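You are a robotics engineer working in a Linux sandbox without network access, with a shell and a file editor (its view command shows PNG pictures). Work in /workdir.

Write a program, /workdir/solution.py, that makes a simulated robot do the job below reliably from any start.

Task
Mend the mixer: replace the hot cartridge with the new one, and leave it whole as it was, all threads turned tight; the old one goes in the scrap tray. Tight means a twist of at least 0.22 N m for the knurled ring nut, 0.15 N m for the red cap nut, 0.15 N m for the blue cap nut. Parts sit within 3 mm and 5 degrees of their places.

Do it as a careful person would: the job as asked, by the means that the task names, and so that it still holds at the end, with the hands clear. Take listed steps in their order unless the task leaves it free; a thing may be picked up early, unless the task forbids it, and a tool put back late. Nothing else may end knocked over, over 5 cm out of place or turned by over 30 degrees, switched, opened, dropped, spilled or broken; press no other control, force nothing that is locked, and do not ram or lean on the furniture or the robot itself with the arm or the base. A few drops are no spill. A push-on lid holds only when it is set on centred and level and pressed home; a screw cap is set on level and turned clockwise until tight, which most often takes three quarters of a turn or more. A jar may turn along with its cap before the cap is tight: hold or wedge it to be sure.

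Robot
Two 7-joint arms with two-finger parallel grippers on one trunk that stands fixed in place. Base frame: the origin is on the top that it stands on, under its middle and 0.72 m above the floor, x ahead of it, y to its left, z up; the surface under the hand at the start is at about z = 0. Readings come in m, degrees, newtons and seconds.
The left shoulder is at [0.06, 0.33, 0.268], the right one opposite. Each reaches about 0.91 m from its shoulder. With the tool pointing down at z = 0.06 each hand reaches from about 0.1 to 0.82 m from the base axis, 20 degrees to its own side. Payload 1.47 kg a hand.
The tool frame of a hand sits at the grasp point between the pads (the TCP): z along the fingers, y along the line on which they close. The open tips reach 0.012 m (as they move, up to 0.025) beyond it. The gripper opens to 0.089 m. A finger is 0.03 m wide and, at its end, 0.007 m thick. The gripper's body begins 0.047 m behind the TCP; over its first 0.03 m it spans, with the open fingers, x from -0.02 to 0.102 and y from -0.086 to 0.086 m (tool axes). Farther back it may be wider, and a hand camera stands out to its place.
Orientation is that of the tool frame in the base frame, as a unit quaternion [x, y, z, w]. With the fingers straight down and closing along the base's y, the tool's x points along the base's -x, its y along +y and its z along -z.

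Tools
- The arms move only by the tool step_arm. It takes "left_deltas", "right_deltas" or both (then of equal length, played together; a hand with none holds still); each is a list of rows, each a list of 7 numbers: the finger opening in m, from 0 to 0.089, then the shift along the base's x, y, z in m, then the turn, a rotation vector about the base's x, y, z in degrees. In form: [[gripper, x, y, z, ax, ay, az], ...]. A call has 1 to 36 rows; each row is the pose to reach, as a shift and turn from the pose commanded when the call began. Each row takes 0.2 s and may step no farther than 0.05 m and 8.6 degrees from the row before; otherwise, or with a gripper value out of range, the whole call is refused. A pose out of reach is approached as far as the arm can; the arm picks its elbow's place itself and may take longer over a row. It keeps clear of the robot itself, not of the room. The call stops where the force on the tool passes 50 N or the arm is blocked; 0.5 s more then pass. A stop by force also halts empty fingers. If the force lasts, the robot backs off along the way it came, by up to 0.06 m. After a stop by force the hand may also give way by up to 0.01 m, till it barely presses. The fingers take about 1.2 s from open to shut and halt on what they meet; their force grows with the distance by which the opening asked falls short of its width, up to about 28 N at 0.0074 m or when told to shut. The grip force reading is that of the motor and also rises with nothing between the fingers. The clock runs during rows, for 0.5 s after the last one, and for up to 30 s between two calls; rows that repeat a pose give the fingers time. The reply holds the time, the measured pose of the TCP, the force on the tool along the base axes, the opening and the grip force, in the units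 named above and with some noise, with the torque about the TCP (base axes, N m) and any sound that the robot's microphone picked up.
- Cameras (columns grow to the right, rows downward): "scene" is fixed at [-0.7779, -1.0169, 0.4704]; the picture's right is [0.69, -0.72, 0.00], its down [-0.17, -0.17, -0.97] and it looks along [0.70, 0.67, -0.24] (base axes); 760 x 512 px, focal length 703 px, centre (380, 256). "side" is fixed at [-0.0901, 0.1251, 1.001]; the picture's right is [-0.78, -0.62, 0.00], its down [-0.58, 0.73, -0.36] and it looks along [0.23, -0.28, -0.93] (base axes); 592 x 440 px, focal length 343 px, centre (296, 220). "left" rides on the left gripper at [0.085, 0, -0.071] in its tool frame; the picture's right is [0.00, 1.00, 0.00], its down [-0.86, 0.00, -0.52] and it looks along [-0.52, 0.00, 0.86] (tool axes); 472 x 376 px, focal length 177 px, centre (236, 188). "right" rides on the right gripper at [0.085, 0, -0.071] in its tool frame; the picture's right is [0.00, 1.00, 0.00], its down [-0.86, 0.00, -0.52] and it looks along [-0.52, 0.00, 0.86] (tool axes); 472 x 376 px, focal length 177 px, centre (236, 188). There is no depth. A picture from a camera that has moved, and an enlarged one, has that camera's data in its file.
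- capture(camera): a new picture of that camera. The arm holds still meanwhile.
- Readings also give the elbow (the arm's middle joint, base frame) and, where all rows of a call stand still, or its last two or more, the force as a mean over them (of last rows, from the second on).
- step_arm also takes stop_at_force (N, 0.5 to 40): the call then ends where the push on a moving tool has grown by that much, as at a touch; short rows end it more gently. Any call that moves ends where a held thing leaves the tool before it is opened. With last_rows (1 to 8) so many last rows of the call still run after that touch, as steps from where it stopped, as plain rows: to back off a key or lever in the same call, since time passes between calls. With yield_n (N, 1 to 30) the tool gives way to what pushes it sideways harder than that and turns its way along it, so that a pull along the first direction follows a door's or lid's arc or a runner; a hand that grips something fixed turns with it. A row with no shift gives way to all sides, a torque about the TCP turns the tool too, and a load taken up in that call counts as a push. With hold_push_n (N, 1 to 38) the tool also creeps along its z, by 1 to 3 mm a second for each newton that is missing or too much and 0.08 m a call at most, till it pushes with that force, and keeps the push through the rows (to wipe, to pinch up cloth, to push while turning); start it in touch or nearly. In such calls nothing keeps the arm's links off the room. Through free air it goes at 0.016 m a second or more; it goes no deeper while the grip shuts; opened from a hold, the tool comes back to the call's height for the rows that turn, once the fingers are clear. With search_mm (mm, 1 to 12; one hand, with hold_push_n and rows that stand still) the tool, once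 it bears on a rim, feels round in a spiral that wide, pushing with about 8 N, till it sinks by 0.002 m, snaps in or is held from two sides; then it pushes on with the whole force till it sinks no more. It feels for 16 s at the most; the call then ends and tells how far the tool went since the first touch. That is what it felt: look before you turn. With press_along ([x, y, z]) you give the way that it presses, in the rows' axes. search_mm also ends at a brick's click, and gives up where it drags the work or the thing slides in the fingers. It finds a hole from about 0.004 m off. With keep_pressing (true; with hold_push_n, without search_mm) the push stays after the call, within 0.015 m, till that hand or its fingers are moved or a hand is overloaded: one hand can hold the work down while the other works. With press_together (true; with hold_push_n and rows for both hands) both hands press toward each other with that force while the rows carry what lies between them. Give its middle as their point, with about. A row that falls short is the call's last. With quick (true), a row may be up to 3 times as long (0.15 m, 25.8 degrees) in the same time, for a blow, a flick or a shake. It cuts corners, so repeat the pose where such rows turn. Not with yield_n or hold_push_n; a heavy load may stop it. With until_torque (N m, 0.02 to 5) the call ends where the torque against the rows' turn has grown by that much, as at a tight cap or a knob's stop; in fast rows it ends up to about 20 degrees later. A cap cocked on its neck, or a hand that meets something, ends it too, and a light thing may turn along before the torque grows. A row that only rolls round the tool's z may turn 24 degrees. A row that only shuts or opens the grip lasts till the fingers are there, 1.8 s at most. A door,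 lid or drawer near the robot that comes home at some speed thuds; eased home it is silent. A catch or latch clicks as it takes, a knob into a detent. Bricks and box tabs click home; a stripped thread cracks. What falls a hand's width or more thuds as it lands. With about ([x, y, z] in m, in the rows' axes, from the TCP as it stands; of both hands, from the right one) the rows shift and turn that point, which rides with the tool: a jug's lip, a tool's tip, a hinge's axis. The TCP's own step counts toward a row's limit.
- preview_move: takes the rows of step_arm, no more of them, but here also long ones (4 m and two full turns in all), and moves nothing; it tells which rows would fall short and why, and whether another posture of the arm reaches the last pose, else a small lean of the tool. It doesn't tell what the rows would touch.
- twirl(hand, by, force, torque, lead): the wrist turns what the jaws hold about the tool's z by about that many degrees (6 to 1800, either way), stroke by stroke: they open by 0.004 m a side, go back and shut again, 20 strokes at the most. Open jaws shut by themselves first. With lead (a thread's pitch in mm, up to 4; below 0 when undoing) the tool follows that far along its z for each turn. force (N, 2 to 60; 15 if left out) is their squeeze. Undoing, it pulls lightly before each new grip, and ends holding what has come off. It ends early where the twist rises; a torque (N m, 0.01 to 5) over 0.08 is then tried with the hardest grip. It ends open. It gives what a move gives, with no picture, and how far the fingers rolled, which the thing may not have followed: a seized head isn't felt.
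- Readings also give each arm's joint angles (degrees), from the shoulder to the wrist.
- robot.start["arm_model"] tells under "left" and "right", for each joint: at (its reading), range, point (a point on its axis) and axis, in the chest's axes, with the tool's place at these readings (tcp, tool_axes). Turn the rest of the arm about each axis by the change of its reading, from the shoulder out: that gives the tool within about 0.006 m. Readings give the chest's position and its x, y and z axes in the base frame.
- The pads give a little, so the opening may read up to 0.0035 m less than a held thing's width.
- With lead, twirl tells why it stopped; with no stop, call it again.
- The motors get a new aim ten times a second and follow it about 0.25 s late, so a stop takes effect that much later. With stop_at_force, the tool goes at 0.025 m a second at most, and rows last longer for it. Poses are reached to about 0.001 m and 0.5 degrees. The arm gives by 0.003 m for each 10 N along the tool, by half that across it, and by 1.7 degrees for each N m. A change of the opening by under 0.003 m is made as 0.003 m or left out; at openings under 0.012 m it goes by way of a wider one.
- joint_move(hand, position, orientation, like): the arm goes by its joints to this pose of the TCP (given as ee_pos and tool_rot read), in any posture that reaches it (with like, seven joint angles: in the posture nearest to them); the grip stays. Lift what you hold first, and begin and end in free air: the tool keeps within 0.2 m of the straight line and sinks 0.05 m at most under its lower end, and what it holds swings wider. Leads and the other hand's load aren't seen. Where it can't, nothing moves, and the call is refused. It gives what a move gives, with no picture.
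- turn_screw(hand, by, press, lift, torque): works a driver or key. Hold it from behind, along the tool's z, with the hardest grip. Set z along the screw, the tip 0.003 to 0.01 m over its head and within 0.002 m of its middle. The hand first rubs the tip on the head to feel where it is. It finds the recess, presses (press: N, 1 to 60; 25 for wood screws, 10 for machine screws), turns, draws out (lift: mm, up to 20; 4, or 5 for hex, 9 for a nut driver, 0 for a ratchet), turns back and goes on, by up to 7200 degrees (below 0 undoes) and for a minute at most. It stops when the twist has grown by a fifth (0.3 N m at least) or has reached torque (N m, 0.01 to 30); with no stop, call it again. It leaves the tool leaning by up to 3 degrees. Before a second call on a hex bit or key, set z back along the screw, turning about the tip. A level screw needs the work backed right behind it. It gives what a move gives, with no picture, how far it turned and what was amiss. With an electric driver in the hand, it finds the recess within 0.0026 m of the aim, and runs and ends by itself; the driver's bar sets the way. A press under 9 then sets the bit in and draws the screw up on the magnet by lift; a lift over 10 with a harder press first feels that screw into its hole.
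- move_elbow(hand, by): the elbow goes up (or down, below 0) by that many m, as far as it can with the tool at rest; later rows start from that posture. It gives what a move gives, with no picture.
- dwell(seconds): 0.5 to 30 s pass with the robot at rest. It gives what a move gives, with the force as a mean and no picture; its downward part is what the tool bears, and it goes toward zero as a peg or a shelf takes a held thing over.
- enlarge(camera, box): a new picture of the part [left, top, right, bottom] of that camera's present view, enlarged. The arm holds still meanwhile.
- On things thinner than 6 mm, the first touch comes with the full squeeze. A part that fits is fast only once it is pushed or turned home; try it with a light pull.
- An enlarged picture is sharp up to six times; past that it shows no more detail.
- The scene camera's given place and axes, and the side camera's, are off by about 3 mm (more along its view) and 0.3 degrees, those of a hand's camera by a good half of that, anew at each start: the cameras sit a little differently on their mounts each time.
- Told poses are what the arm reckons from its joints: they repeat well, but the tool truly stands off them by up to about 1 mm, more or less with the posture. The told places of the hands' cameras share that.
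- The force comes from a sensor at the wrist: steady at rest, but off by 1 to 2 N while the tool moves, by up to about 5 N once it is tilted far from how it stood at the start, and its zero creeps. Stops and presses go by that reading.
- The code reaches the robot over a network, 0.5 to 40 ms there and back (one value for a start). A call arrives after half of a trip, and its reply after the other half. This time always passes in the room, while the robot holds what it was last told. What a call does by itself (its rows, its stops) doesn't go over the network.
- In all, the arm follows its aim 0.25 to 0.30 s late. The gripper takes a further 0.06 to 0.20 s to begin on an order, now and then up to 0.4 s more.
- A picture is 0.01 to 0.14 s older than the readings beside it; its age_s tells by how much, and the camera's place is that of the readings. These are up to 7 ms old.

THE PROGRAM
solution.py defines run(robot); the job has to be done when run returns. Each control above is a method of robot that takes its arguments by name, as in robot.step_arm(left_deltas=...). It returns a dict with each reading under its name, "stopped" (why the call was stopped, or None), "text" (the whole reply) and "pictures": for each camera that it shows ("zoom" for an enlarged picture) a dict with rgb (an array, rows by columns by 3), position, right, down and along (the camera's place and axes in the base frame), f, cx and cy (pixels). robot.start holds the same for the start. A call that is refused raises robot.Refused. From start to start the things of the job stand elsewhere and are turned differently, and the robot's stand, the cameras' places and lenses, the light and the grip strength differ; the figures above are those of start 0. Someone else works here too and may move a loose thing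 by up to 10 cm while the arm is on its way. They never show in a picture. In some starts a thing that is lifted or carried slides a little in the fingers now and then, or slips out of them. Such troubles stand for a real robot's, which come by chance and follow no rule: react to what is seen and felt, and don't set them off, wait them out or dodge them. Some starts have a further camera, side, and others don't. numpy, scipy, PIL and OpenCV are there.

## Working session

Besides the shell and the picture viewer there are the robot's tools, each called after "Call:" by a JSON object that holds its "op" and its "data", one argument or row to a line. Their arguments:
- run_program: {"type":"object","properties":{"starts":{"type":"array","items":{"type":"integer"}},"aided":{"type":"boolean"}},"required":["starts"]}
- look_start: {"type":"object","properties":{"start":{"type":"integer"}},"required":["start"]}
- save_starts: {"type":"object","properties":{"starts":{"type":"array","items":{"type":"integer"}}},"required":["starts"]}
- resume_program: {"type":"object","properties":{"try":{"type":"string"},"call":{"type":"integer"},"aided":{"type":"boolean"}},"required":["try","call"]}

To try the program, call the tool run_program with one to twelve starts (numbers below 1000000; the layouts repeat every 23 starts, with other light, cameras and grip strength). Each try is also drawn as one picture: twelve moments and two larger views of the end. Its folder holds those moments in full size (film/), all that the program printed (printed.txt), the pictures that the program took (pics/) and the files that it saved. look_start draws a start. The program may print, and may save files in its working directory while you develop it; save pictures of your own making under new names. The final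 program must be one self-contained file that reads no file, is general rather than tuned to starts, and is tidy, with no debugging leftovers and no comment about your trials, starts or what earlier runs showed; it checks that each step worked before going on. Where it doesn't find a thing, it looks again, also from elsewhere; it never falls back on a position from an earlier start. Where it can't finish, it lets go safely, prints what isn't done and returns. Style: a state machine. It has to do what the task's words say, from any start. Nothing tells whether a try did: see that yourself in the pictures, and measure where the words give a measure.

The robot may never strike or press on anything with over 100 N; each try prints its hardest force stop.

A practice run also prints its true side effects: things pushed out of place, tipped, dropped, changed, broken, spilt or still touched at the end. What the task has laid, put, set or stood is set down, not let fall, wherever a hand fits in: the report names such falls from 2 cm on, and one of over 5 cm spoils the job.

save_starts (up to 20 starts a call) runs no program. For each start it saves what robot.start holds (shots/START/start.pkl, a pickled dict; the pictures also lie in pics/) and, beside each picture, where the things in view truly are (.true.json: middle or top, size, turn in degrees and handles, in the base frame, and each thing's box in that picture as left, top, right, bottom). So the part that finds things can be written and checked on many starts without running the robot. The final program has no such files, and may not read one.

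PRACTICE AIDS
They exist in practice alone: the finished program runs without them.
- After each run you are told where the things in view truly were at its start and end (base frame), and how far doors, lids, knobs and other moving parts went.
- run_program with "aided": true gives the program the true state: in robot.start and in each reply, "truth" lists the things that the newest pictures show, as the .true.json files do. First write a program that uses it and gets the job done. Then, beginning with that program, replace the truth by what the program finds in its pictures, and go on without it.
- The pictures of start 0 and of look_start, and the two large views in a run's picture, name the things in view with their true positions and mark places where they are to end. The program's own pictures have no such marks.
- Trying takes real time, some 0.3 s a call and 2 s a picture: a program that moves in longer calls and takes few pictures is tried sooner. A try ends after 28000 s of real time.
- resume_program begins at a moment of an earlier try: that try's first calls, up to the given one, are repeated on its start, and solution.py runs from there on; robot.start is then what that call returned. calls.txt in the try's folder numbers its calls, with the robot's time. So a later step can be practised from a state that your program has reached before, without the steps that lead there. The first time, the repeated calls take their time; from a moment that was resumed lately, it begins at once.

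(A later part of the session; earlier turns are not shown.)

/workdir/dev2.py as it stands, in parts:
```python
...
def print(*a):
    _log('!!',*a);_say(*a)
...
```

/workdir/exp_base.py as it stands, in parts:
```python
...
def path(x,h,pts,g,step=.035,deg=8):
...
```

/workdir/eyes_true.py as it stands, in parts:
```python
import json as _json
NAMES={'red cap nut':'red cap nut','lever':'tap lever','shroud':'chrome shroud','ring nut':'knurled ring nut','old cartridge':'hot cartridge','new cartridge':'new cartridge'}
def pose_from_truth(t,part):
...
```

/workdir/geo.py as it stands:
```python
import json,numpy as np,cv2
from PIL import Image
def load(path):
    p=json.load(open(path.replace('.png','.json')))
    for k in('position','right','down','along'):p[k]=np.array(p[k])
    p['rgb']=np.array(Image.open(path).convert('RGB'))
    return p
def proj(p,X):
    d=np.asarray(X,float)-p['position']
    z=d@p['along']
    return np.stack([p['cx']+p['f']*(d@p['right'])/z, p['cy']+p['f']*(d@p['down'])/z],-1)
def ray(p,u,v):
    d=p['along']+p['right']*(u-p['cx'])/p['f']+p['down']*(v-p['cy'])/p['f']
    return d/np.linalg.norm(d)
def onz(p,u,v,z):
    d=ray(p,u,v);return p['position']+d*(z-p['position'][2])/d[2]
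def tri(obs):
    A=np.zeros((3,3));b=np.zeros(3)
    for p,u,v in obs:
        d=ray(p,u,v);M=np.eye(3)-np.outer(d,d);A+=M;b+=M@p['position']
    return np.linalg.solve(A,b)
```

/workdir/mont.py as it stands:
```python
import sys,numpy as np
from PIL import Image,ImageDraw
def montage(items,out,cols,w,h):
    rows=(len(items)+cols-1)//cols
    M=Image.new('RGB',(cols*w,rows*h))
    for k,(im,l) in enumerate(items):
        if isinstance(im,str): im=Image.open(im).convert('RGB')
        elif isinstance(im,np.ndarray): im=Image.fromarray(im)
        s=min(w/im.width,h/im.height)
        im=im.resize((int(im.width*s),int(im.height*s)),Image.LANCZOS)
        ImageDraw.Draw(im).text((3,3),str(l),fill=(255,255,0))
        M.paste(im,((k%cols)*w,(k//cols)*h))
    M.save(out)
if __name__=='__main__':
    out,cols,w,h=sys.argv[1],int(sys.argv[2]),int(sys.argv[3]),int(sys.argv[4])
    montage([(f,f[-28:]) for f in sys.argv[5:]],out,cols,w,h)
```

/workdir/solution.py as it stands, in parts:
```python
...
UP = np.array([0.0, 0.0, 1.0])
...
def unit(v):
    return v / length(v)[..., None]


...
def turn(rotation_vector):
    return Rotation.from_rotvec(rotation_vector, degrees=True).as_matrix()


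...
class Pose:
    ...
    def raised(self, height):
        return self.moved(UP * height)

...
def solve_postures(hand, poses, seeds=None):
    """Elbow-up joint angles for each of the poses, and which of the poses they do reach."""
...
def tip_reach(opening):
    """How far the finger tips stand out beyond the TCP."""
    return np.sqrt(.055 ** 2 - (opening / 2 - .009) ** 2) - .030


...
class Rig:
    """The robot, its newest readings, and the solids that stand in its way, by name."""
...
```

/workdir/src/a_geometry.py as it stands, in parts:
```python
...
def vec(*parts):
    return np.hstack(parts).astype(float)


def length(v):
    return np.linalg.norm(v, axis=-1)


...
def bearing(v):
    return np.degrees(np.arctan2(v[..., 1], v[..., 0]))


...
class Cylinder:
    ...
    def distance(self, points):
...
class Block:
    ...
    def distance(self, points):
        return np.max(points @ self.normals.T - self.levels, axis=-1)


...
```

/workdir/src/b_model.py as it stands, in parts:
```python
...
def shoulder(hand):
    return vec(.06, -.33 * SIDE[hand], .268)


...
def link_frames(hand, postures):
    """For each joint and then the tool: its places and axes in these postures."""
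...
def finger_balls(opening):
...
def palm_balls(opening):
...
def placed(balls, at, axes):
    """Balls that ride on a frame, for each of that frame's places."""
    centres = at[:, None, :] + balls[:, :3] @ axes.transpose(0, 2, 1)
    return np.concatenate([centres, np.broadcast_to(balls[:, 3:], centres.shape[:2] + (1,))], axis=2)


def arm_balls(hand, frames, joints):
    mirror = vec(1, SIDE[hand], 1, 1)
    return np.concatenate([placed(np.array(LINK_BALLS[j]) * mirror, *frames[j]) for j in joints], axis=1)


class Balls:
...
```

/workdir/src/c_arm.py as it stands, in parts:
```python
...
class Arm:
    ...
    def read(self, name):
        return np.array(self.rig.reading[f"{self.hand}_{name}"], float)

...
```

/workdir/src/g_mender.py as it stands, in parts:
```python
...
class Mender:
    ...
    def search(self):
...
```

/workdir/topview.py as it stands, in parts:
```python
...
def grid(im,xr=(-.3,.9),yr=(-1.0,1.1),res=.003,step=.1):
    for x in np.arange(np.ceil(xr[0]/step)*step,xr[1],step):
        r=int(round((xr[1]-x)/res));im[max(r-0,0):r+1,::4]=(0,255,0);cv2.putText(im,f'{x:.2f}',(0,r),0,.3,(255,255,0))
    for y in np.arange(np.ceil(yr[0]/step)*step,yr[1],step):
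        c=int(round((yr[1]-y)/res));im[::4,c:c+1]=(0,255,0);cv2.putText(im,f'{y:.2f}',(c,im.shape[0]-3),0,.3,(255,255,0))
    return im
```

```bash
cd /workdir && cat > t4.py <<'E'
import sys,re
exec(open('sim.py').read())
rows=[]
def ev(h,q,p,o):
    fr=link_frames(h,vec(q));at,ax=fr[-1];at=vec(p)[None]
    b=np.vstack([placed(palm_balls(o),at,ax)[0],placed(finger_balls(o),at,ax)[0]]);b=b[b[:,2]<.25]
    if not len(b): return None
    d=b[:,:2]-shoulder('left')[:2];r=length(d)-b[:,3];c=length(np.maximum(np.abs(d)-.06,0))+.06-b[:,3]
    i=r.argmin();j=c.argmin()
    return round(r[i]*1000),round(bearing(d[i])),round(b[i,2]*1000),round(c[j]*1000),round(bearing(d[j])),round(b[j,2]*1000)
print('blocked',ev('right',[77.1, 65.7, 2.9, 41.8, -3.1, 99.4, -0.6],[0.1847, 0.2512, 0.057],.0337),ev('left',[-17.3, -22.5, 3.5, 166.8, -4.6, 72.1, -6.2],[0.1654, 0.3785, 0.0828],.0339))
S=set()
for f in glob.glob('runs/025*/log.txt'):
    for l in open(f):
        m=re.search(r' ([lr]) t=\S+ p=(\[.*?\]).* o=(\S+) .*q=(\[.*?\])',l)
        if m:
            e=ev('left' if m[1]=='l' else 'right',eval(m[4]),eval(m[2]),float(m[3]))
            if e and e[0]<98: S.add((e[1]//15*15,e[2]//25*25,e[0],e[3],f[9:16]))
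best={}
for s in S: best[s[:2]]=min(best.get(s[:2],s),s)
for k in sorted(best): print(best[k])
E
python3 t4.py
```

```text
blocked (79, -31, 102, 66, -31, 102) (85, 17, 73, 79, 40, 74)
(-90, 50, 71, 54, 'start16')
(-90, 75, 71, 54, 'start33')
(-90, 100, 75, 65, 'start6/')
(-90, 125, 76, 58, 'start37')
(-90, 150, 72, 56, 'start16')
(-90, 175, 75, 56, 'start19')
(-90, 200, 76, 76, 'start2/')
(-90, 225, 75, 74, 'start37')
(-75, 50, 75, 63, 'start33')
(-75, 100, 86, 66, 'start6/')
(-75, 125, 73, 56, 'start16')
(-75, 150, 74, 61, 'start33')
(-75, 175, 72, 57, 'start16')
(-75, 200, 96, 87, 'start37')
(-60, 75, 93, 71, 'start19')
(-60, 100, 75, 58, 'start19')
(-60, 125, 74, 57, 'start2/')
(-60, 150, 72, 54, 'start37')
(-60, 175, 72, 55, 'start33')
(-60, 200, 75, 56, 'start19')
(-60, 225, 74, 56, 'start19')
(-45, 100, 78, 63, 'start9/')
(-45, 125, 77, 63, 'start9/')
(-45, 200, 91, 70, 'start45')
(-45, 225, 86, 64, 'start37')
(-30, 100, 86, 77, 'start4/')
(-30, 125, 96, 76, 'start4/')
(-30, 150, 86, 76, 'start4/')
(-30, 225, 84, 73, 'start37')
(15, 50, 85, 79, 'start18')
(30, 0, 95, 71, 'start19')
(30, 50, 95, 71, 'start19')
```

View /workdir/runs/026_start9/pics/033_scene.png

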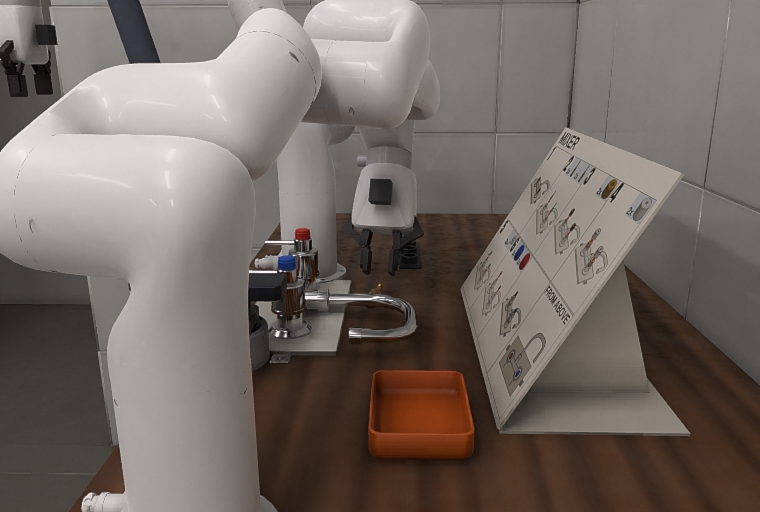

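```bash
cd /workdir && cat > t4.py <<'E'
import sys
exec(open('sim.py').read())
o=link_frames('left',vec(-157.0, 24.8, -4.2, 70.3, 1.7, 84.9, 21.1))
h,q='right',[77.1, 65.7, 2.9, 41.8, -3.1, 99.4, -0.6]
fr=link_frames(h,vec(q))
sets={f'L{j}':arm_balls(h,fr,(j,))[0] for j in(2,3,4,5)};sets['palm']=placed(palm_balls(.034),*fr[-1])[0]
ob={f'o{j}':Balls(arm_balls('left',o,(j,))[0]) for j in (0,1,2)}
for n,b in sets.items():
    print('  ',n,{k:(int(1000*(o.distance(b[:,:3])-b[:,3]).min()),int((o.distance(b[:,:3])-b[:,3]).argmin())) for k,o in ob.items()})
E
python3 t4.py
```

```text
   L2 {'o0': (314, 2), 'o1': (373, 2), 'o2': (395, 2)}
   L3 {'o0': (128, 4), 'o1': (177, 4), 'o2': (218, 4)}
   L4 {'o0': (47, 3), 'o1': (58, 3), 'o2': (198, 3)}
   L5 {'o0': (44, 0), 'o1': (32, 1), 'o2': (208, 0)}
   palm {'o0': (45, 29), 'o1': (76, 28), 'o2': (296, 29)}
```

```bash
cd /workdir && cat src/[a-d]_*.py > solution.py && cat >> solution.py <<'E'
def run(robot):
    rig=Rig(robot);arm=rig.arms['left']
    foot=vec(.211,.379,.01);ax=unit(vec(-.999,-.035,0))
    for h,w in((.02,.02),(.045,.014),(.07,.008)):
      for roll in(0,180):
        for side in (-15,0,15):
          row=[]
          for t in range(-60,11,10):
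            back=turn(ax*side)@(UP*np.cos(np.radians(t))+ax*np.sin(np.radians(t)));across=unit(np.cross(back,ax))
            A=np.column_stack([np.cross(back,across),across,-back])@turn(UP*roll)
            tip=foot+ax*h;tip[2]=.0025+.015*abs(A[2,0])+.02*abs(A[2,1])
            g=Pose(tip+back*tip_reach(w),A)
            s=robot.preview_move(left_deltas=arm.rows([(g.raised(.05),w+.012),(g,w+.012)]))['text']
            q,ok=solve_postures('left',[g])
            row.append(('ok ' if 'fall short' not in s else 'no ' if 'no clear' in s or 'no posture' in s else 'alt')+f'{q[0,1]:4.0f}{q[0,3]:4.0f}' +(' ' if ok[0] else '*'))
            if row[-1][0]=='a': last=s
          print(h,f'{roll:3d} {side:3d}','|'.join(row))
    print(last)
E
```

```text
(no output)
```

Call:
{"op": "resume_program", "data": {
  "try": "025_start18",
  "call": 24
}}

```text
start 18: the program ran to its end; ended at 42 s after 144 calls; force stops 0; side effects: none; picture: runs/028_start18/film.png
truly, at the start (base frame, m): new cartridge middle [0.172, 0.378, 0.01], turned -88.0 degrees; chrome shroud middle [0.065, 0.225, 0.062], turned -90.0 degrees; tap lever middle [0.043, 0.225, 0.089], turned -90.0 degrees; chrome shroud middle [0.065, 0.075, 0.062], turned -90.0 degrees; tap lever middle [0.043, 0.075, 0.089], turned -90.0 degrees; red cap nut middle [0.065, 0.225, 0.106], turned -90.0 degrees; blue cap nut middle [0.065, 0.075, 0.106], turned -90.0 degrees; scrap top [0.235, -0.15, 0.004], turned -90.0 degrees; leaflet middle [0.389, 0.265, 0.133], turned -103.0 degrees; scrap tray middle [0.235, -0.15, 0.015], turned -90.0 degrees
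truly, at the end (base frame, m): new cartridge middle [0.172, 0.378, 0.01], turned -88.0 degrees; chrome shroud middle [0.065, 0.225, 0.062], turned -90.0 degrees; tap lever middle [0.043, 0.225, 0.089], turned -90.0 degrees; chrome shroud middle [0.065, 0.075, 0.062], turned -90.0 degrees; tap lever middle [0.043, 0.075, 0.089], turned -90.0 degrees; red cap nut middle [0.065, 0.225, 0.106], turned -90.0 degrees; blue cap nut middle [0.065, 0.075, 0.106], turned -90.0 degrees; scrap top [0.235, -0.15, 0.004], turned -90.0 degrees; leaflet middle [0.389, 0.265, 0.133], turned -103.0 degrees
0.02   0 -15 ok   21 141 |ok   11 150 |ok    1 158 |ok  -11 167 |ok  -36 173 |ok -108 173*|alt-108 173*|no -108 173*
0.02   0   0 ok   22 141 |ok   11 149 |ok    1 158 |ok  -11 167 |ok  -39 173 |ok -108 173*|alt -21 173*|no -108 173*
0.02   0  15 ok   22 140 |ok   13 147 |ok    3 155 |ok   -7 163 |ok  -18 171 |ok  -73 173 |ok -108 173*|alt-108 173*
0.02 180 -15 ok   39 141 |ok   11 150 |ok    1 158 |ok  -11 167 |no  -36 173 |no -108 173*|no -108 173*|no -108 173*
0.02 180   0 ok   25 141 |ok   16 150 |ok  -10 158 |ok  -13 167 |ok  -20 173*|no  -21 173*|no  -21 173*|no -108 173*
0.02 180  15 ok   22 140 |ok   13 147 |ok    3 155 |ok   -7 163 |ok  -18 171 |ok  -73 173 |no -108 173*|no -108 173*
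0.045   0 -15 ok   19 146 |ok    8 155 |ok   -3 163 |ok  -16 172 |ok  -97 173 |no -108 173*|no -108 173*|no -108 173*
0.045   0   0 ok   19 146 |ok    8 154 |ok   -3 163 |ok  -16 172 |ok  -95 173 |alt-108 173*|no -103 173*|no -108 173*
0.045   0  15 ok   20 145 |ok   10 152 |ok   -1 160 |ok  -12 168 |ok  -39 173 |ok -108 173*|alt-108 173*|no -108 173*
0.045 180 -15 ok   37 146 |ok    8 155 |ok   -3 163 |no  -16 172 |no  -97 173 |no -108 173*|no -108 173*|no -108 173*
0.045 180   0 ok   23 146 |ok   14 154 |ok  -10 163 |ok  -17 172 |no  -20 173*|no  -22 173*|no  -98 173*|no -108 173*
0.045 180  15 ok   20 145 |ok   10 152 |ok   -1 160 |ok  -12 168 |ok  -39 173 |no -108 173*|no -108 173*|no -108 173*
0.07   0 -15 alt  16 151 |alt   5 160 |no   -8 168 |no  -43 173 |no -108 173*|no -108 173*|no -108 173*|no -108 173*
0.07   0   0 alt  16 151 |alt   5 159 |no   -7 168 |no  -43 173 |no -108 173*|no -108 173*|no -108 173*|no -108 173*
0.07   0  15 no   17 150 |no    6 157 |no   -5 165 |no  -17 172 |no  -84 173 |no -108 173*|no -108 173*|no -108 173*
0.07 180 -15 alt  36 151 |alt   5 160 |no   -8 168 |no  -43 173 |no -108 173*|no -108 173*|no -108 173*|no -108 173*
0.07 180   0 alt  21 151 |alt  12 159 |no  -12 168 |no  -18 173*|no  -20 173*|no  -23 173*|no  -63 173*|no -108 173*
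0.07 180  15 no   17 150 |no    6 157 |no   -5 165 |no  -17 172 |no  -84 173 |no -108 173*|no -108 173*|no -108 173*
left hand would fall short: row 1, 2 (row 1: the arm would meet the robot's body; short by 0.01 m and 26.0 degrees; another posture of the arm reaches the last pose)
```

```bash
cd /workdir && cat > data.py <<'E'
import json,glob,os,numpy as np
from PIL import Image
def pic(path):
    p=json.load(open(path.replace('.png','.json')));p['rgb']=np.array(Image.open(path).convert('RGB'));p['path']=path;return p
def looks(run):
    files=[f for f in sorted(glob.glob(f'{run}/pics/*.png'),key=lambda f:int(os.path.basename(f).split('_')[0])) if not os.path.basename(f).startswith('000')]
    out=[];i=0
    for l in open(f'{run}/looks.jsonl'):
        r=json.loads(l);assert r['cam'] in files[i],(r['cam'],files[i]);r['full']=files[i];i+=1
        if r.get('zoom'): r['zoom']=files[i];i+=1
        r['run']=run;out.append(r)
    return out
RUNS=sorted(glob.glob('runs/02[45]_*'))
E
python3 - <<'E'
from data import *
from mont import montage
it=[]
for run in RUNS:
    if '025' not in run: continue
    L=looks(run)
    it+=[(r['full'],run[9:]+' '+r['tag']) for r in L if r['tag'] in('survey','mixer') and r['cam']!='scene']
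montage(it,'v/sv.png',6,330,263)
print(pic(L[3]['zoom']).keys(),pic(L[3]['zoom'])['rgb'].shape)
E
```

```text
dict_keys(['position', 'right', 'down', 'along', 'f', 'cx', 'cy', 'age_s', 'rgb', 'path']) (376, 472, 3)
```

View /workdir/v/sv.png

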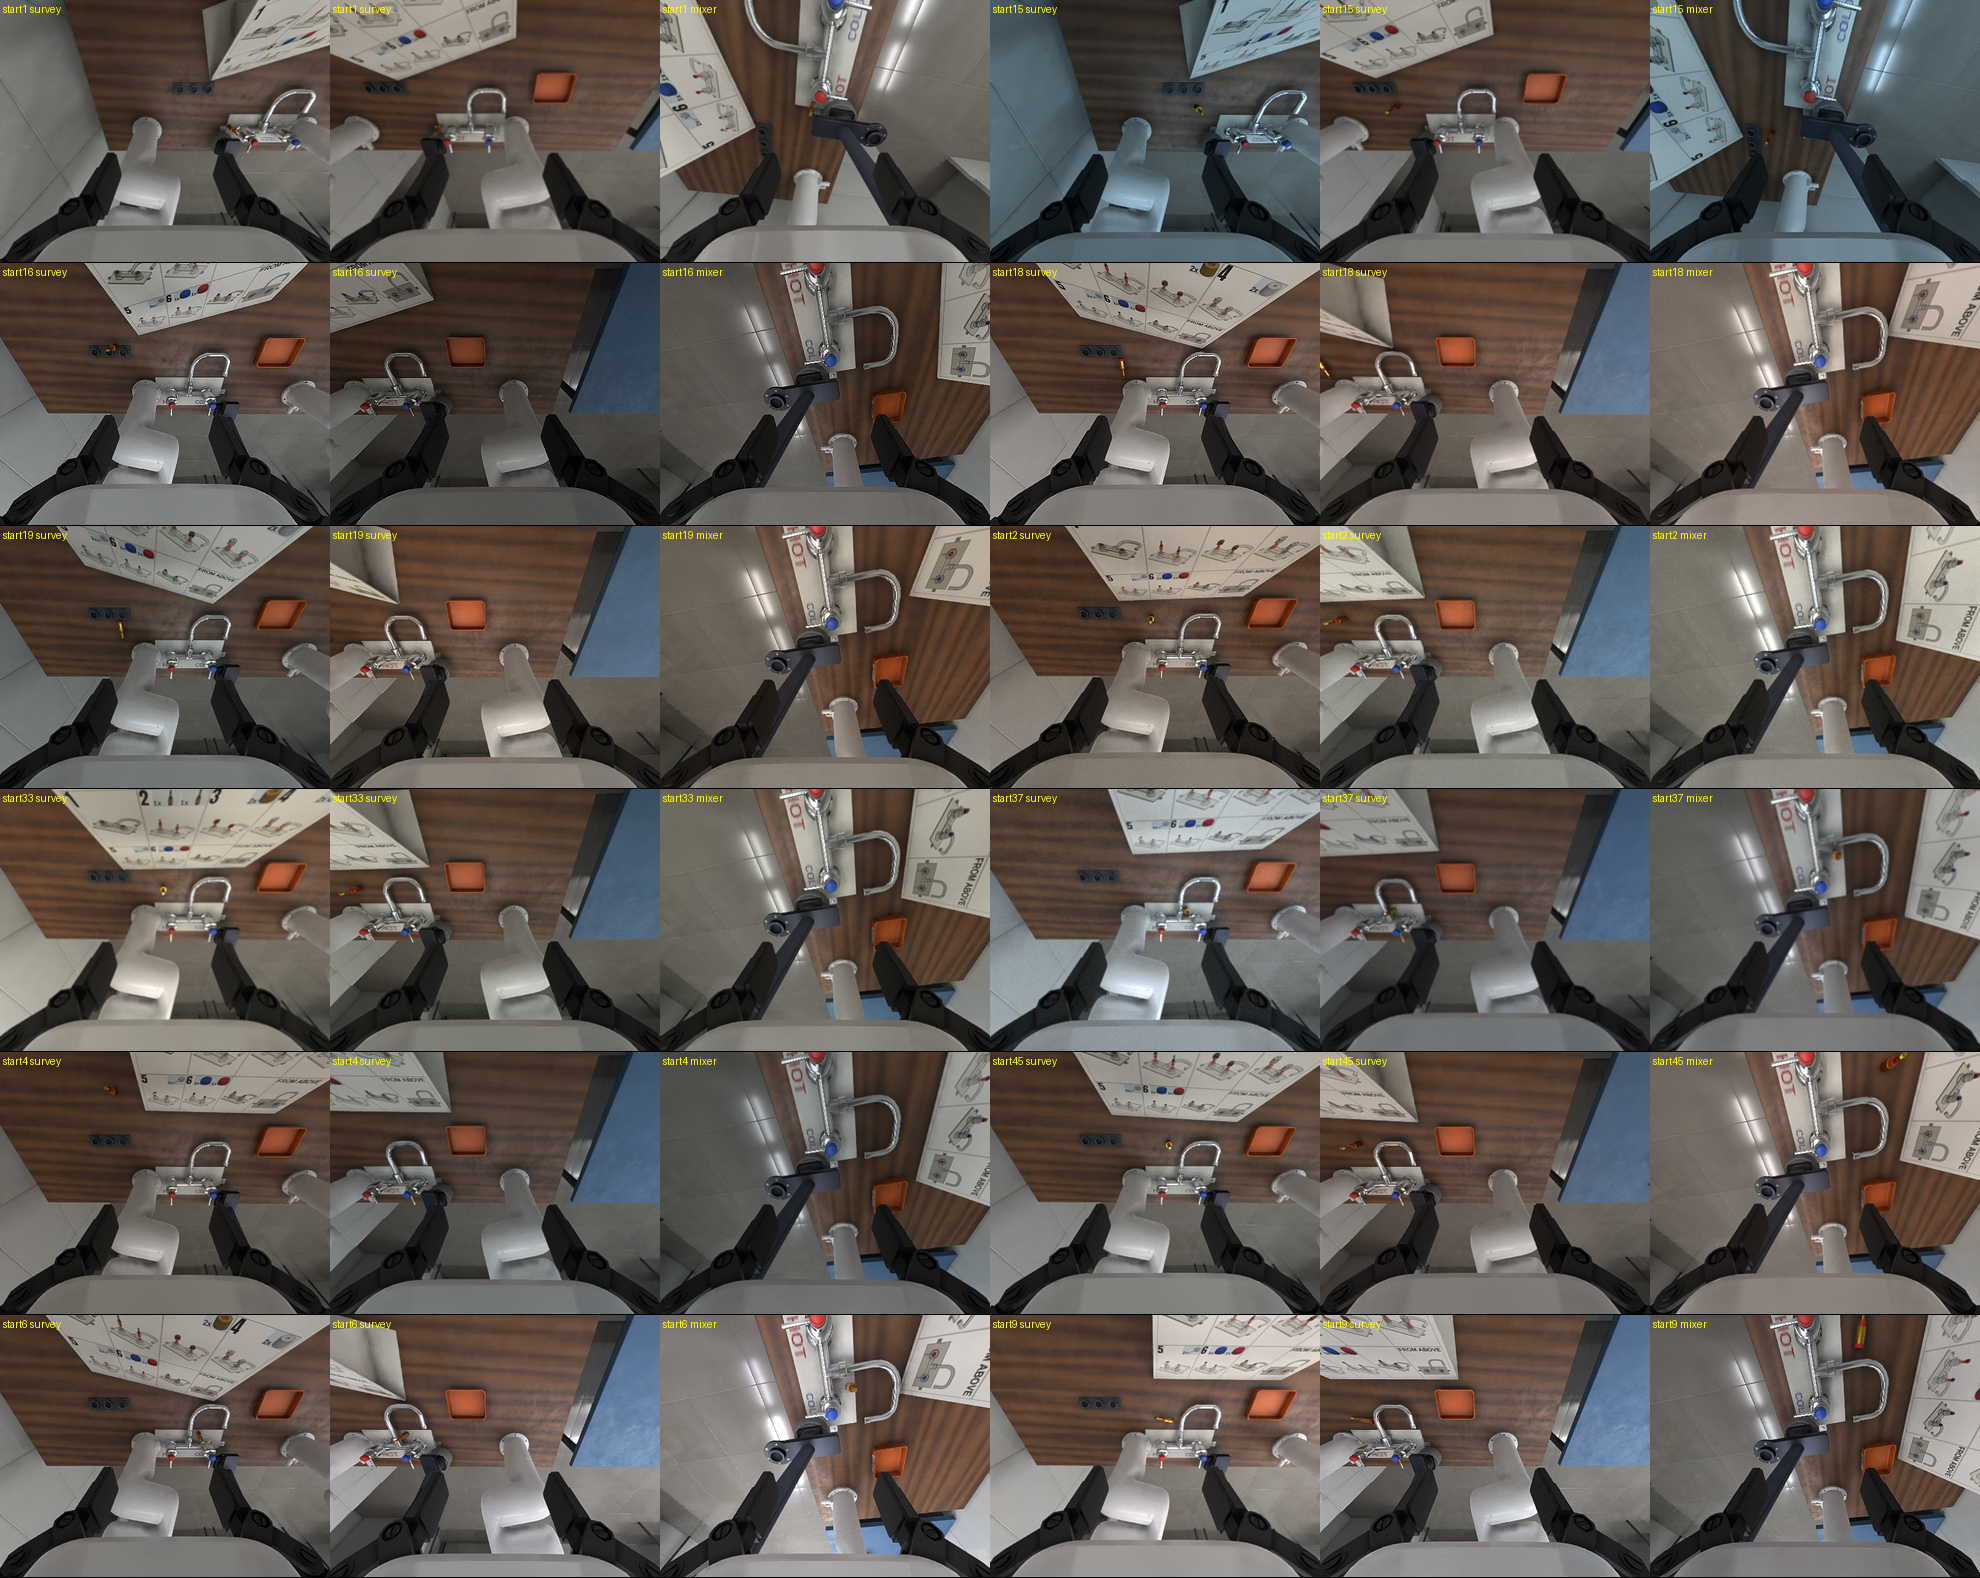

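```bash
cd /workdir && cat > t5.py <<'E'
from data import *
import cv2,collections
import matplotlib;matplotlib.use('Agg');import matplotlib.pyplot as plt
from geo import proj
S=collections.defaultdict(list)
def load(f):
    p=pic(f)
    for k in('position','right','down','along'):p[k]=np.array(p[k])
    return p
def samp(p,X,wb):
    uv=proj(p,X);im=cv2.GaussianBlur(p['rgb'].astype(np.float32),(0,0),1.0)
    ok=(uv[:,0]>1)&(uv[:,0]<470)&(uv[:,1]>1)&(uv[:,1]<374);uv=uv[ok].astype(int)
    return (im[uv[:,1],uv[:,0]]+3)/wb
rng=np.random.default_rng(0)
def ring(c,r0,r1,z,n=12):
    a=rng.uniform(0,6.283,n);r=rng.uniform(r0,r1,n);return np.c_[c[0]+r*np.cos(a),c[1]+r*np.sin(a),0*a+z]
def side(p,c,r,z0,z1,n=12):
    d=p['position']-c;a=np.arctan2(d[1],d[0])+rng.uniform(-.7,.7,n);return np.c_[c[0]+r*np.cos(a),c[1]+r*np.sin(a),rng.uniform(z0,z1,n)]
N={'red cap nut':'red cap nut','lever':'tap lever','shroud':'chrome shroud','ring nut':'knurled ring nut','old cartridge':'hot cartridge','new cartridge':'new cartridge'}
for run in RUNS:
  out=[]
  for r in looks(run):
    if r['cam']=='scene' or not r.get('zoom') or not r['tag'].startswith('locate'): continue
    f=load(r['full']);palm=np.median(f['rgb'][345:372,150:320].reshape(-1,3),0)+3;wb=palm/palm.mean()
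    z=load(r['zoom']);name=r['tag'][7:]
    T=[t for t in r['truth'] if t['name']==N[name] and t['centre'][2]<.05]
    if not T: continue
    t=T[0];c=np.array(t['centre']);d=z['position']-c;sl=np.degrees(np.arctan2(np.hypot(*d[:2]),d[2]))
    w=samp(z,ring(c,.03,.045,0,30),wb)
    if name=='old cartridge':
        S['tray'].append(w/ W);a=np.radians(t['yaw']+90);ax=np.array([np.cos(a),np.sin(a),0])
        S['old'].append(samp(z,c+np.outer(rng.uniform(-.004,.004,12),ax)+[0,0,.007],wb)/W);continue
    if t['tilt']>30: continue
    W=np.median(w.mean(1));out.append((wb.round(2),palm.mean(),W))
    if sl<10: S['wood'].append(w/W)
    z0,z1=t['foot_top_z']
    if name=='lever': a=np.radians(t['yaw']-90);c=c-.022*np.array([np.cos(a),np.sin(a),0]);S['lever top'].append(samp(z,ring(c,.008,.0105,z1),wb)/W)
    if name=='shroud': S['shroud top'].append(samp(z,ring(c,.008,.015,z1-.002),wb)/W)
    if name=='ring nut':
        S['brass top'].append(samp(z,ring(c,.012,.015,z1),wb)/W)
        if sl>25: S['brass side'].append(samp(z,side(z,c,.019,.006,.018),wb)/W)
    if name=='new cartridge' and sl>25: S['brass side'].append(samp(z,side(z,c,.01,z0+.012,z0+.03),wb)/W)
    if name=='red cap nut':
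        S['red top'].append(samp(z,ring(c,0,.008,z1),wb)/W)
        if sl>25: S['red side'].append(samp(z,side(z,c,.012,.005,.012),wb)/W)
  if out: print(run[5:],np.array([o[0] for o in out]).mean(0).round(2),np.array([o[0] for o in out]).std(0).round(3),'palm',min(o[1] for o in out).round(),max(o[1] for o in out).round(),'wood',min(o[2] for o in out).round(),max(o[2] for o in out).round())
fig,ax=plt.subplots(1,2,figsize=(18,8))
for k,v in S.items():
    v=np.log(np.vstack(v));a=v[:,0]-v[:,1];b=v[:,1]-v[:,2];l=np.log(np.exp(v).mean(1))
    ax[0].scatter(a,b,s=3,label=k);ax[1].scatter(a+b,l,s=3)
ax[0].legend(markerscale=5);ax[0].grid();ax[1].grid();ax[0].set_xlabel('log R/G');ax[0].set_ylabel('log G/B');ax[1].set_xlabel('log R/B');ax[1].set_ylabel('log lum/wood');plt.tight_layout();plt.savefig('v/col.png',dpi=90)
E
python3 t5.py
```

```text
Traceback (most recent call last):
  File "/workdir/t5.py", line 3, in <module>
    import matplotlib;matplotlib.use('Agg');import matplotlib.pyplot as plt
    ^^^^^^^^^^^^^^^^^
ModuleNotFoundError: No module named 'matplotlib'
```

```bash
cd /workdir && ls && wc -l src/*.py && cat mk.sh && cat src/a_geometry.py && cat src/b_model.py
```

```text
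data.py
dev.py
dev2.py
dev_true.py
e1.py
e2.py
e3.py
ed.py
exp_base.py
eyes_true.py
geo.py
kin.py
last.sh
lib.py
mk.sh
mont.py
off.py
ov.py
pics
pr.sh
runs
shots
sim.log
sim.py
simall.sh
solution.py
src
start0
summ.py
t1.py
t2.py
t3.py
t4.py
t5.py
top.log
topview.py
v
  132 src/a_geometry.py
  152 src/b_model.py
  342 src/c_arm.py
  188 src/d_parts.py
  582 src/g_mender.py
 1396 total
#!/bin/bash
# mk.sh true|eyes|final [extra files]
cd /workdir; m=$1; shift
case $m in
 true) cat src/[a-d]_*.py eyes_true.py src/g_mender.py dev2.py dev_true.py "$@";;
 eyes) cat src/[a-g]_*.py dev2.py "$@";;
 final) cat src/[a-g]_*.py;;
esac > solution.py
"""Mend the mixer: swap the hot cartridge and put every part back as it was.

The program is a state machine (class Mender, at the end). Under it lie, in this order: geometry,
a model of the arms and of the bench to plan clear moves with, the arm's moves, and vision.
Lengths are in m, angles in degrees, forces in N; places are in the robot's base frame.
"""
import enum
from dataclasses import dataclass, replace

import cv2
import numpy as np
from scipy.spatial.transform import Rotation

# ---------------------------------------------------------------------------------- geometry

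UP = np.array([0.0, 0.0, 1.0])


def vec(*parts):
    return np.hstack(parts).astype(float)


def length(v):
    return np.linalg.norm(v, axis=-1)


def unit(v):
    return v / length(v)[..., None]


def heading(yaw):
    """The level unit vector at this angle from the base's x."""
    return vec(np.cos(np.radians(yaw)), np.sin(np.radians(yaw)), 0)


def bearing(v):
    return np.degrees(np.arctan2(v[..., 1], v[..., 0]))


def wrap(angle):
    return (angle + 180.0) % 360.0 - 180.0


def turn(rotation_vector):
    return Rotation.from_rotvec(rotation_vector, degrees=True).as_matrix()


def turn_between(start, end):
    """The rotation vector that takes one orientation to another."""
    return Rotation.from_matrix(end @ np.swapaxes(start, -1, -2)).as_rotvec(degrees=True)


def attitude(yaw, tilt=0.0):
    """Fingers down, the camera's side toward yaw, and the hand leaning to that side by tilt."""
    return turn(UP * yaw) @ np.diag([1.0, -1.0, -1.0]) @ turn(vec(0, -tilt, 0))


@dataclass(frozen=True)
class Pose:
    at: np.ndarray
    axes: np.ndarray

    def moved(self, shift):
        return Pose(self.at + shift, self.axes)

    def raised(self, height):
        return self.moved(UP * height)

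    def turned(self, rotation_vector, about):
        rotation = turn(rotation_vector)
        return Pose(about + rotation @ (self.at - about), rotation @ self.axes)

    def toward(self, other, share):
        rotation = turn(turn_between(self.axes, other.axes) * share)
        return Pose(self.at + (other.at - self.at) * share, rotation @ self.axes)

    def apart(self, other):
        """How far off another pose is, with a degree counted as a millimetre."""
        return np.hypot(length(other.at - self.at), length(turn_between(self.axes, other.axes)) / 1000)

    def world(self, local):
        return self.at + local @ self.axes.T

    def local(self, world):
        return (world - self.at) @ self.axes

    def carrying(self, other):
        """The pose of something that has the other pose in this frame."""
        return Pose(self.world(other.at), self.axes @ other.axes)

    def inverse(self):
        return Pose(-self.at @ self.axes, self.axes.T)


def stacked(poses):
    return np.array([pose.at for pose in poses]), np.array([pose.axes for pose in poses])


class Cylinder:
    def __init__(self, start, end, radius):
        self.middle, self.axis = (start + end) / 2, unit(end - start)
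        self.half, self.radius = length(end - start) / 2, radius

    def distance(self, points):
        offset = points - self.middle
        along = offset @ self.axis
        side = length(offset - along[..., None] * self.axis) - self.radius
        end = np.abs(along) - self.half
        outside = np.hypot(np.maximum(side, 0), np.maximum(end, 0))
        return outside + np.minimum(np.maximum(side, end), 0)


class Block:
    """A convex solid, given by a point on each face and that face's outward direction."""

    def __init__(self, faces):
        self.normals = unit(np.array([normal for _, normal in faces], float))
        self.levels = np.sum(self.normals * np.array([point for point, _ in faces]), axis=1)

    def distance(self, points):
        return np.max(points @ self.normals.T - self.levels, axis=-1)


def box(middle, size, yaw=0.0):
    return Block([(middle + sign * axis * extent / 2, sign * axis)
                  for axis, extent in zip(turn(UP * yaw).T, size) for sign in (-1, 1)])


def post(place, radius, top):
    return Cylinder(vec(place[:2], -0.05), vec(place[:2], top), radius)


# ---------------------------------------------------------------------------- the robot's body

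SIDE = {"left": -1, "right": 1}
LINK_OFFSETS = np.array([[0, 0, 0], [0, 0, 0], [0, 0, .293], [.0525, 0, 0], [-.0775, 0, .3425],
                         [0, 0, 0], [-.076, 0, .097]])
FLANGE_TO_TCP, FINGER_WIDTH = 0.15, 0.03
CAMERA_MOUNT = vec(.085, 0, -.071)
JOINT_LOW = np.array([-167, -108, -167, 8, -167, -87, -167.0])
JOINT_HIGH = np.array([167, 110, 167, 173, 167, 170, 167.0])
LINK_BALLS = {  # joint: balls (x, y, z, radius) that cover the link which it turns, on the right arm
    0: [(0, 0, -.06, .05), (0, 0, 0, .054)],
    1: [(0, .07, 0, .05), (0, .07, .07, .05), (0, .03, .13, .05), (0, 0, .18, .048)],
    2: [(0, -.015, -.06, .048), (0, -.05, -.02, .048), (.0525, -.065, 0, .048)],
    3: [(0, 0, 0, .048), (-.06, 0, .015, .048), (-.0775, 0, .07, .046), (-.0775, 0, .13, .044),
        (-.0775, 0, .19, .042)],
    4: [(0, -.025, -.11, .042), (0, -.065, -.06, .038), (0, -.065, 0, .04), (0, 0, 0, .042)],
    5: [(-.038, 0, 0, .042), (-.076, 0, -.02, .042), (-.076, 0, .03, .042), (-.076, 0, .075, .04)],
}
POLE = [Cylinder(vec(0, 0, .05), vec(-.2, 0, .77), .027), box(vec(-.17, 0, .82), (.2, .16, .2))]
FEET = [post(vec(0, 0), .052, .06), box(vec(-.018, 0, .098), (.186, .052, .022)),
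        post(vec(.06, .33), .064, .012), post(vec(.06, -.33), .064, .012)]


def shoulder(hand):
    return vec(.06, -.33 * SIDE[hand], .268)


def column(hand):
    return post(shoulder(hand), .046, .2)


def link_frames(hand, postures):
    """For each joint and then the tool: its places and axes in these postures."""
    angles = np.radians(np.atleast_2d(postures))
    at = np.tile(shoulder(hand), (len(angles), 1))
    axes = np.tile(np.eye(3), (len(angles), 1, 1))
    frames = []
    for joint, offset in enumerate(LINK_OFFSETS):
        at = at + axes @ offset
        axes = axes @ Rotation.from_rotvec(angles[:, [joint]] * joint_axis(hand, joint)).as_matrix()
        frames.append((at, axes))
    return frames + [(at + axes @ (UP * FLANGE_TO_TCP), axes @ np.diag([-1.0, -1.0, 1.0]))]


def joint_axis(hand, joint):
    return vec(0, 1, 0) if joint % 2 else UP * SIDE[hand]


def tool_pose(hand, posture):
    at, axes = link_frames(hand, posture)[-1]
    return Pose(at[0], axes[0])


def solve_postures(hand, poses, seeds=None):
    """Elbow-up joint angles for each of the poses, and which of the poses they do reach."""
    goal_at, goal_axes = stacked(poses)
    if seeds is None:
        way = bearing(goal_at - goal_axes[:, :, 2] * .25 - shoulder(hand))
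        seeds = np.tile([0, 5, 0, 110, 0, 65, 0.0], (len(poses), 1))
        seeds[:, 0] = SIDE[hand] * way
        seeds[:, 6] = SIDE[hand] * wrap(way - bearing(goal_axes[:, :, 1]) - 90)
    postures = np.clip(seeds * np.ones((len(poses), 1)), JOINT_LOW, JOINT_HIGH)
    ease = np.tile([1, 1, .15, 1, 1, 1, 1], (len(poses), 1))
    for _ in range(40):
        frames = link_frames(hand, postures)
        at, axes = frames[-1]
        miss = np.hstack([goal_at - at, .3 * np.radians(turn_between(axes, goal_axes))])
        if length(miss).max() < 2e-5:
            break
        jacobian = np.empty((len(poses), 6, 7))
        for joint, (origin, frame) in enumerate(frames[:7]):
            axis = frame @ joint_axis(hand, joint)
            jacobian[:, :, joint] = np.hstack([np.cross(axis, at - origin), .3 * axis])
        jacobian *= ease[:, None, :]
        normal = jacobian @ jacobian.transpose(0, 2, 1) + 2e-5 * np.eye(6)
        step = (jacobian.transpose(0, 2, 1) @ np.linalg.solve(normal, miss[..., None]))[..., 0]
        step = np.degrees(step * ease)
        wanted = postures + step / np.maximum(1, np.abs(step).max(axis=1, keepdims=True) / 15)
        postures = np.clip(wanted, JOINT_LOW, JOINT_HIGH)
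        ease[wanted != postures] *= .5
    return postures, length(miss) < 2e-4


def tip_reach(opening):
    """How far the finger tips stand out beyond the TCP."""
    return np.sqrt(.055 ** 2 - (opening / 2 - .009) ** 2) - .030


def grip_pose(point, yaw, tilt, width, shift=0.0):
    """The pose in which the edge of the finger tips, shift from its middle, lies at the point."""
    axes = attitude(yaw, tilt)
    return Pose(point - axes @ vec(shift, 0, tip_reach(width)), axes)


def view_pose(point, yaw, slant, distance):
    """A pose from which the hand's camera sees a point from the side of yaw, slant off the upright."""
    axes = attitude(yaw, max(0, slant - 30))
    camera = point + distance * (heading(yaw) * np.sin(np.radians(slant)) + UP * np.cos(np.radians(slant)))
    return Pose(camera - axes @ CAMERA_MOUNT, axes)


def finger_balls(opening):
    tip, half = tip_reach(opening), opening / 2
    balls = []
    for side in (-1, 1):
        for x in np.linspace(-.0125, .0125, 5):
            balls += [(x, side * (half + .0035), tip - back, .0035) for back in (.0035, .009)]
        for x in (-.01, 0, .01):
            balls += [(x, side * (half + .007), tip - back, .007) for back in (.017, .028, .04)]
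    return np.array(balls)


def palm_balls(opening):
    tip, half = tip_reach(opening), opening / 2
    knuckle = vec(0, half + .036, tip - .075)
    balls = [(.091, 0, -.085, .019), (.072, 0, -.1, .013), (.05, 0, -.118, .013)]
    balls += [(-.045, y, z, .014) for y in (-.012, .012) for z in (-.09, -.11)]
    for side in (-1, 1):
        for start in (vec(0, half + .016, tip - .045), vec(0, .035, -.09)):
            balls += [vec(point * (1, side, 1), .011) for point in np.linspace(start, knuckle, 4)]
        for z, thick, wide in ((-.06, .016, .038), (-.085, .018, .037), (-.11, .021, .034), (-.137, .023, .03)):
            balls += [(x * thick, side * y * wide, z, .014) for x, y in ((1, .3), (.6, 1), (-.6, 1), (-1, .3))]
    return np.array(balls)


def placed(balls, at, axes):
    """Balls that ride on a frame, for each of that frame's places."""
    centres = at[:, None, :] + balls[:, :3] @ axes.transpose(0, 2, 1)
    return np.concatenate([centres, np.broadcast_to(balls[:, 3:], centres.shape[:2] + (1,))], axis=2)


def arm_balls(hand, frames, joints):
    mirror = vec(1, SIDE[hand], 1, 1)
    return np.concatenate([placed(np.array(LINK_BALLS[j]) * mirror, *frames[j]) for j in joints], axis=1)


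class Balls:
    def __init__(self, balls):
        self.balls = balls

    def distance(self, points):
        centres = self.balls[:, :3]
        square = np.sum(points ** 2, -1)[..., None] - 2 * points @ centres.T + np.sum(centres ** 2, -1)
        return np.min(np.sqrt(np.maximum(square, 0)) - self.balls[:, 3], axis=-1)


def gap(balls, solids):
    """The least distance between any of the balls and any of the solids, for each set of balls."""
    gaps = [np.min(solid.distance(balls[..., :3]) - balls[..., 3], axis=-1) for solid in solids]
    return np.min(gaps + [np.ones(balls.shape[:-2])], axis=0)
```

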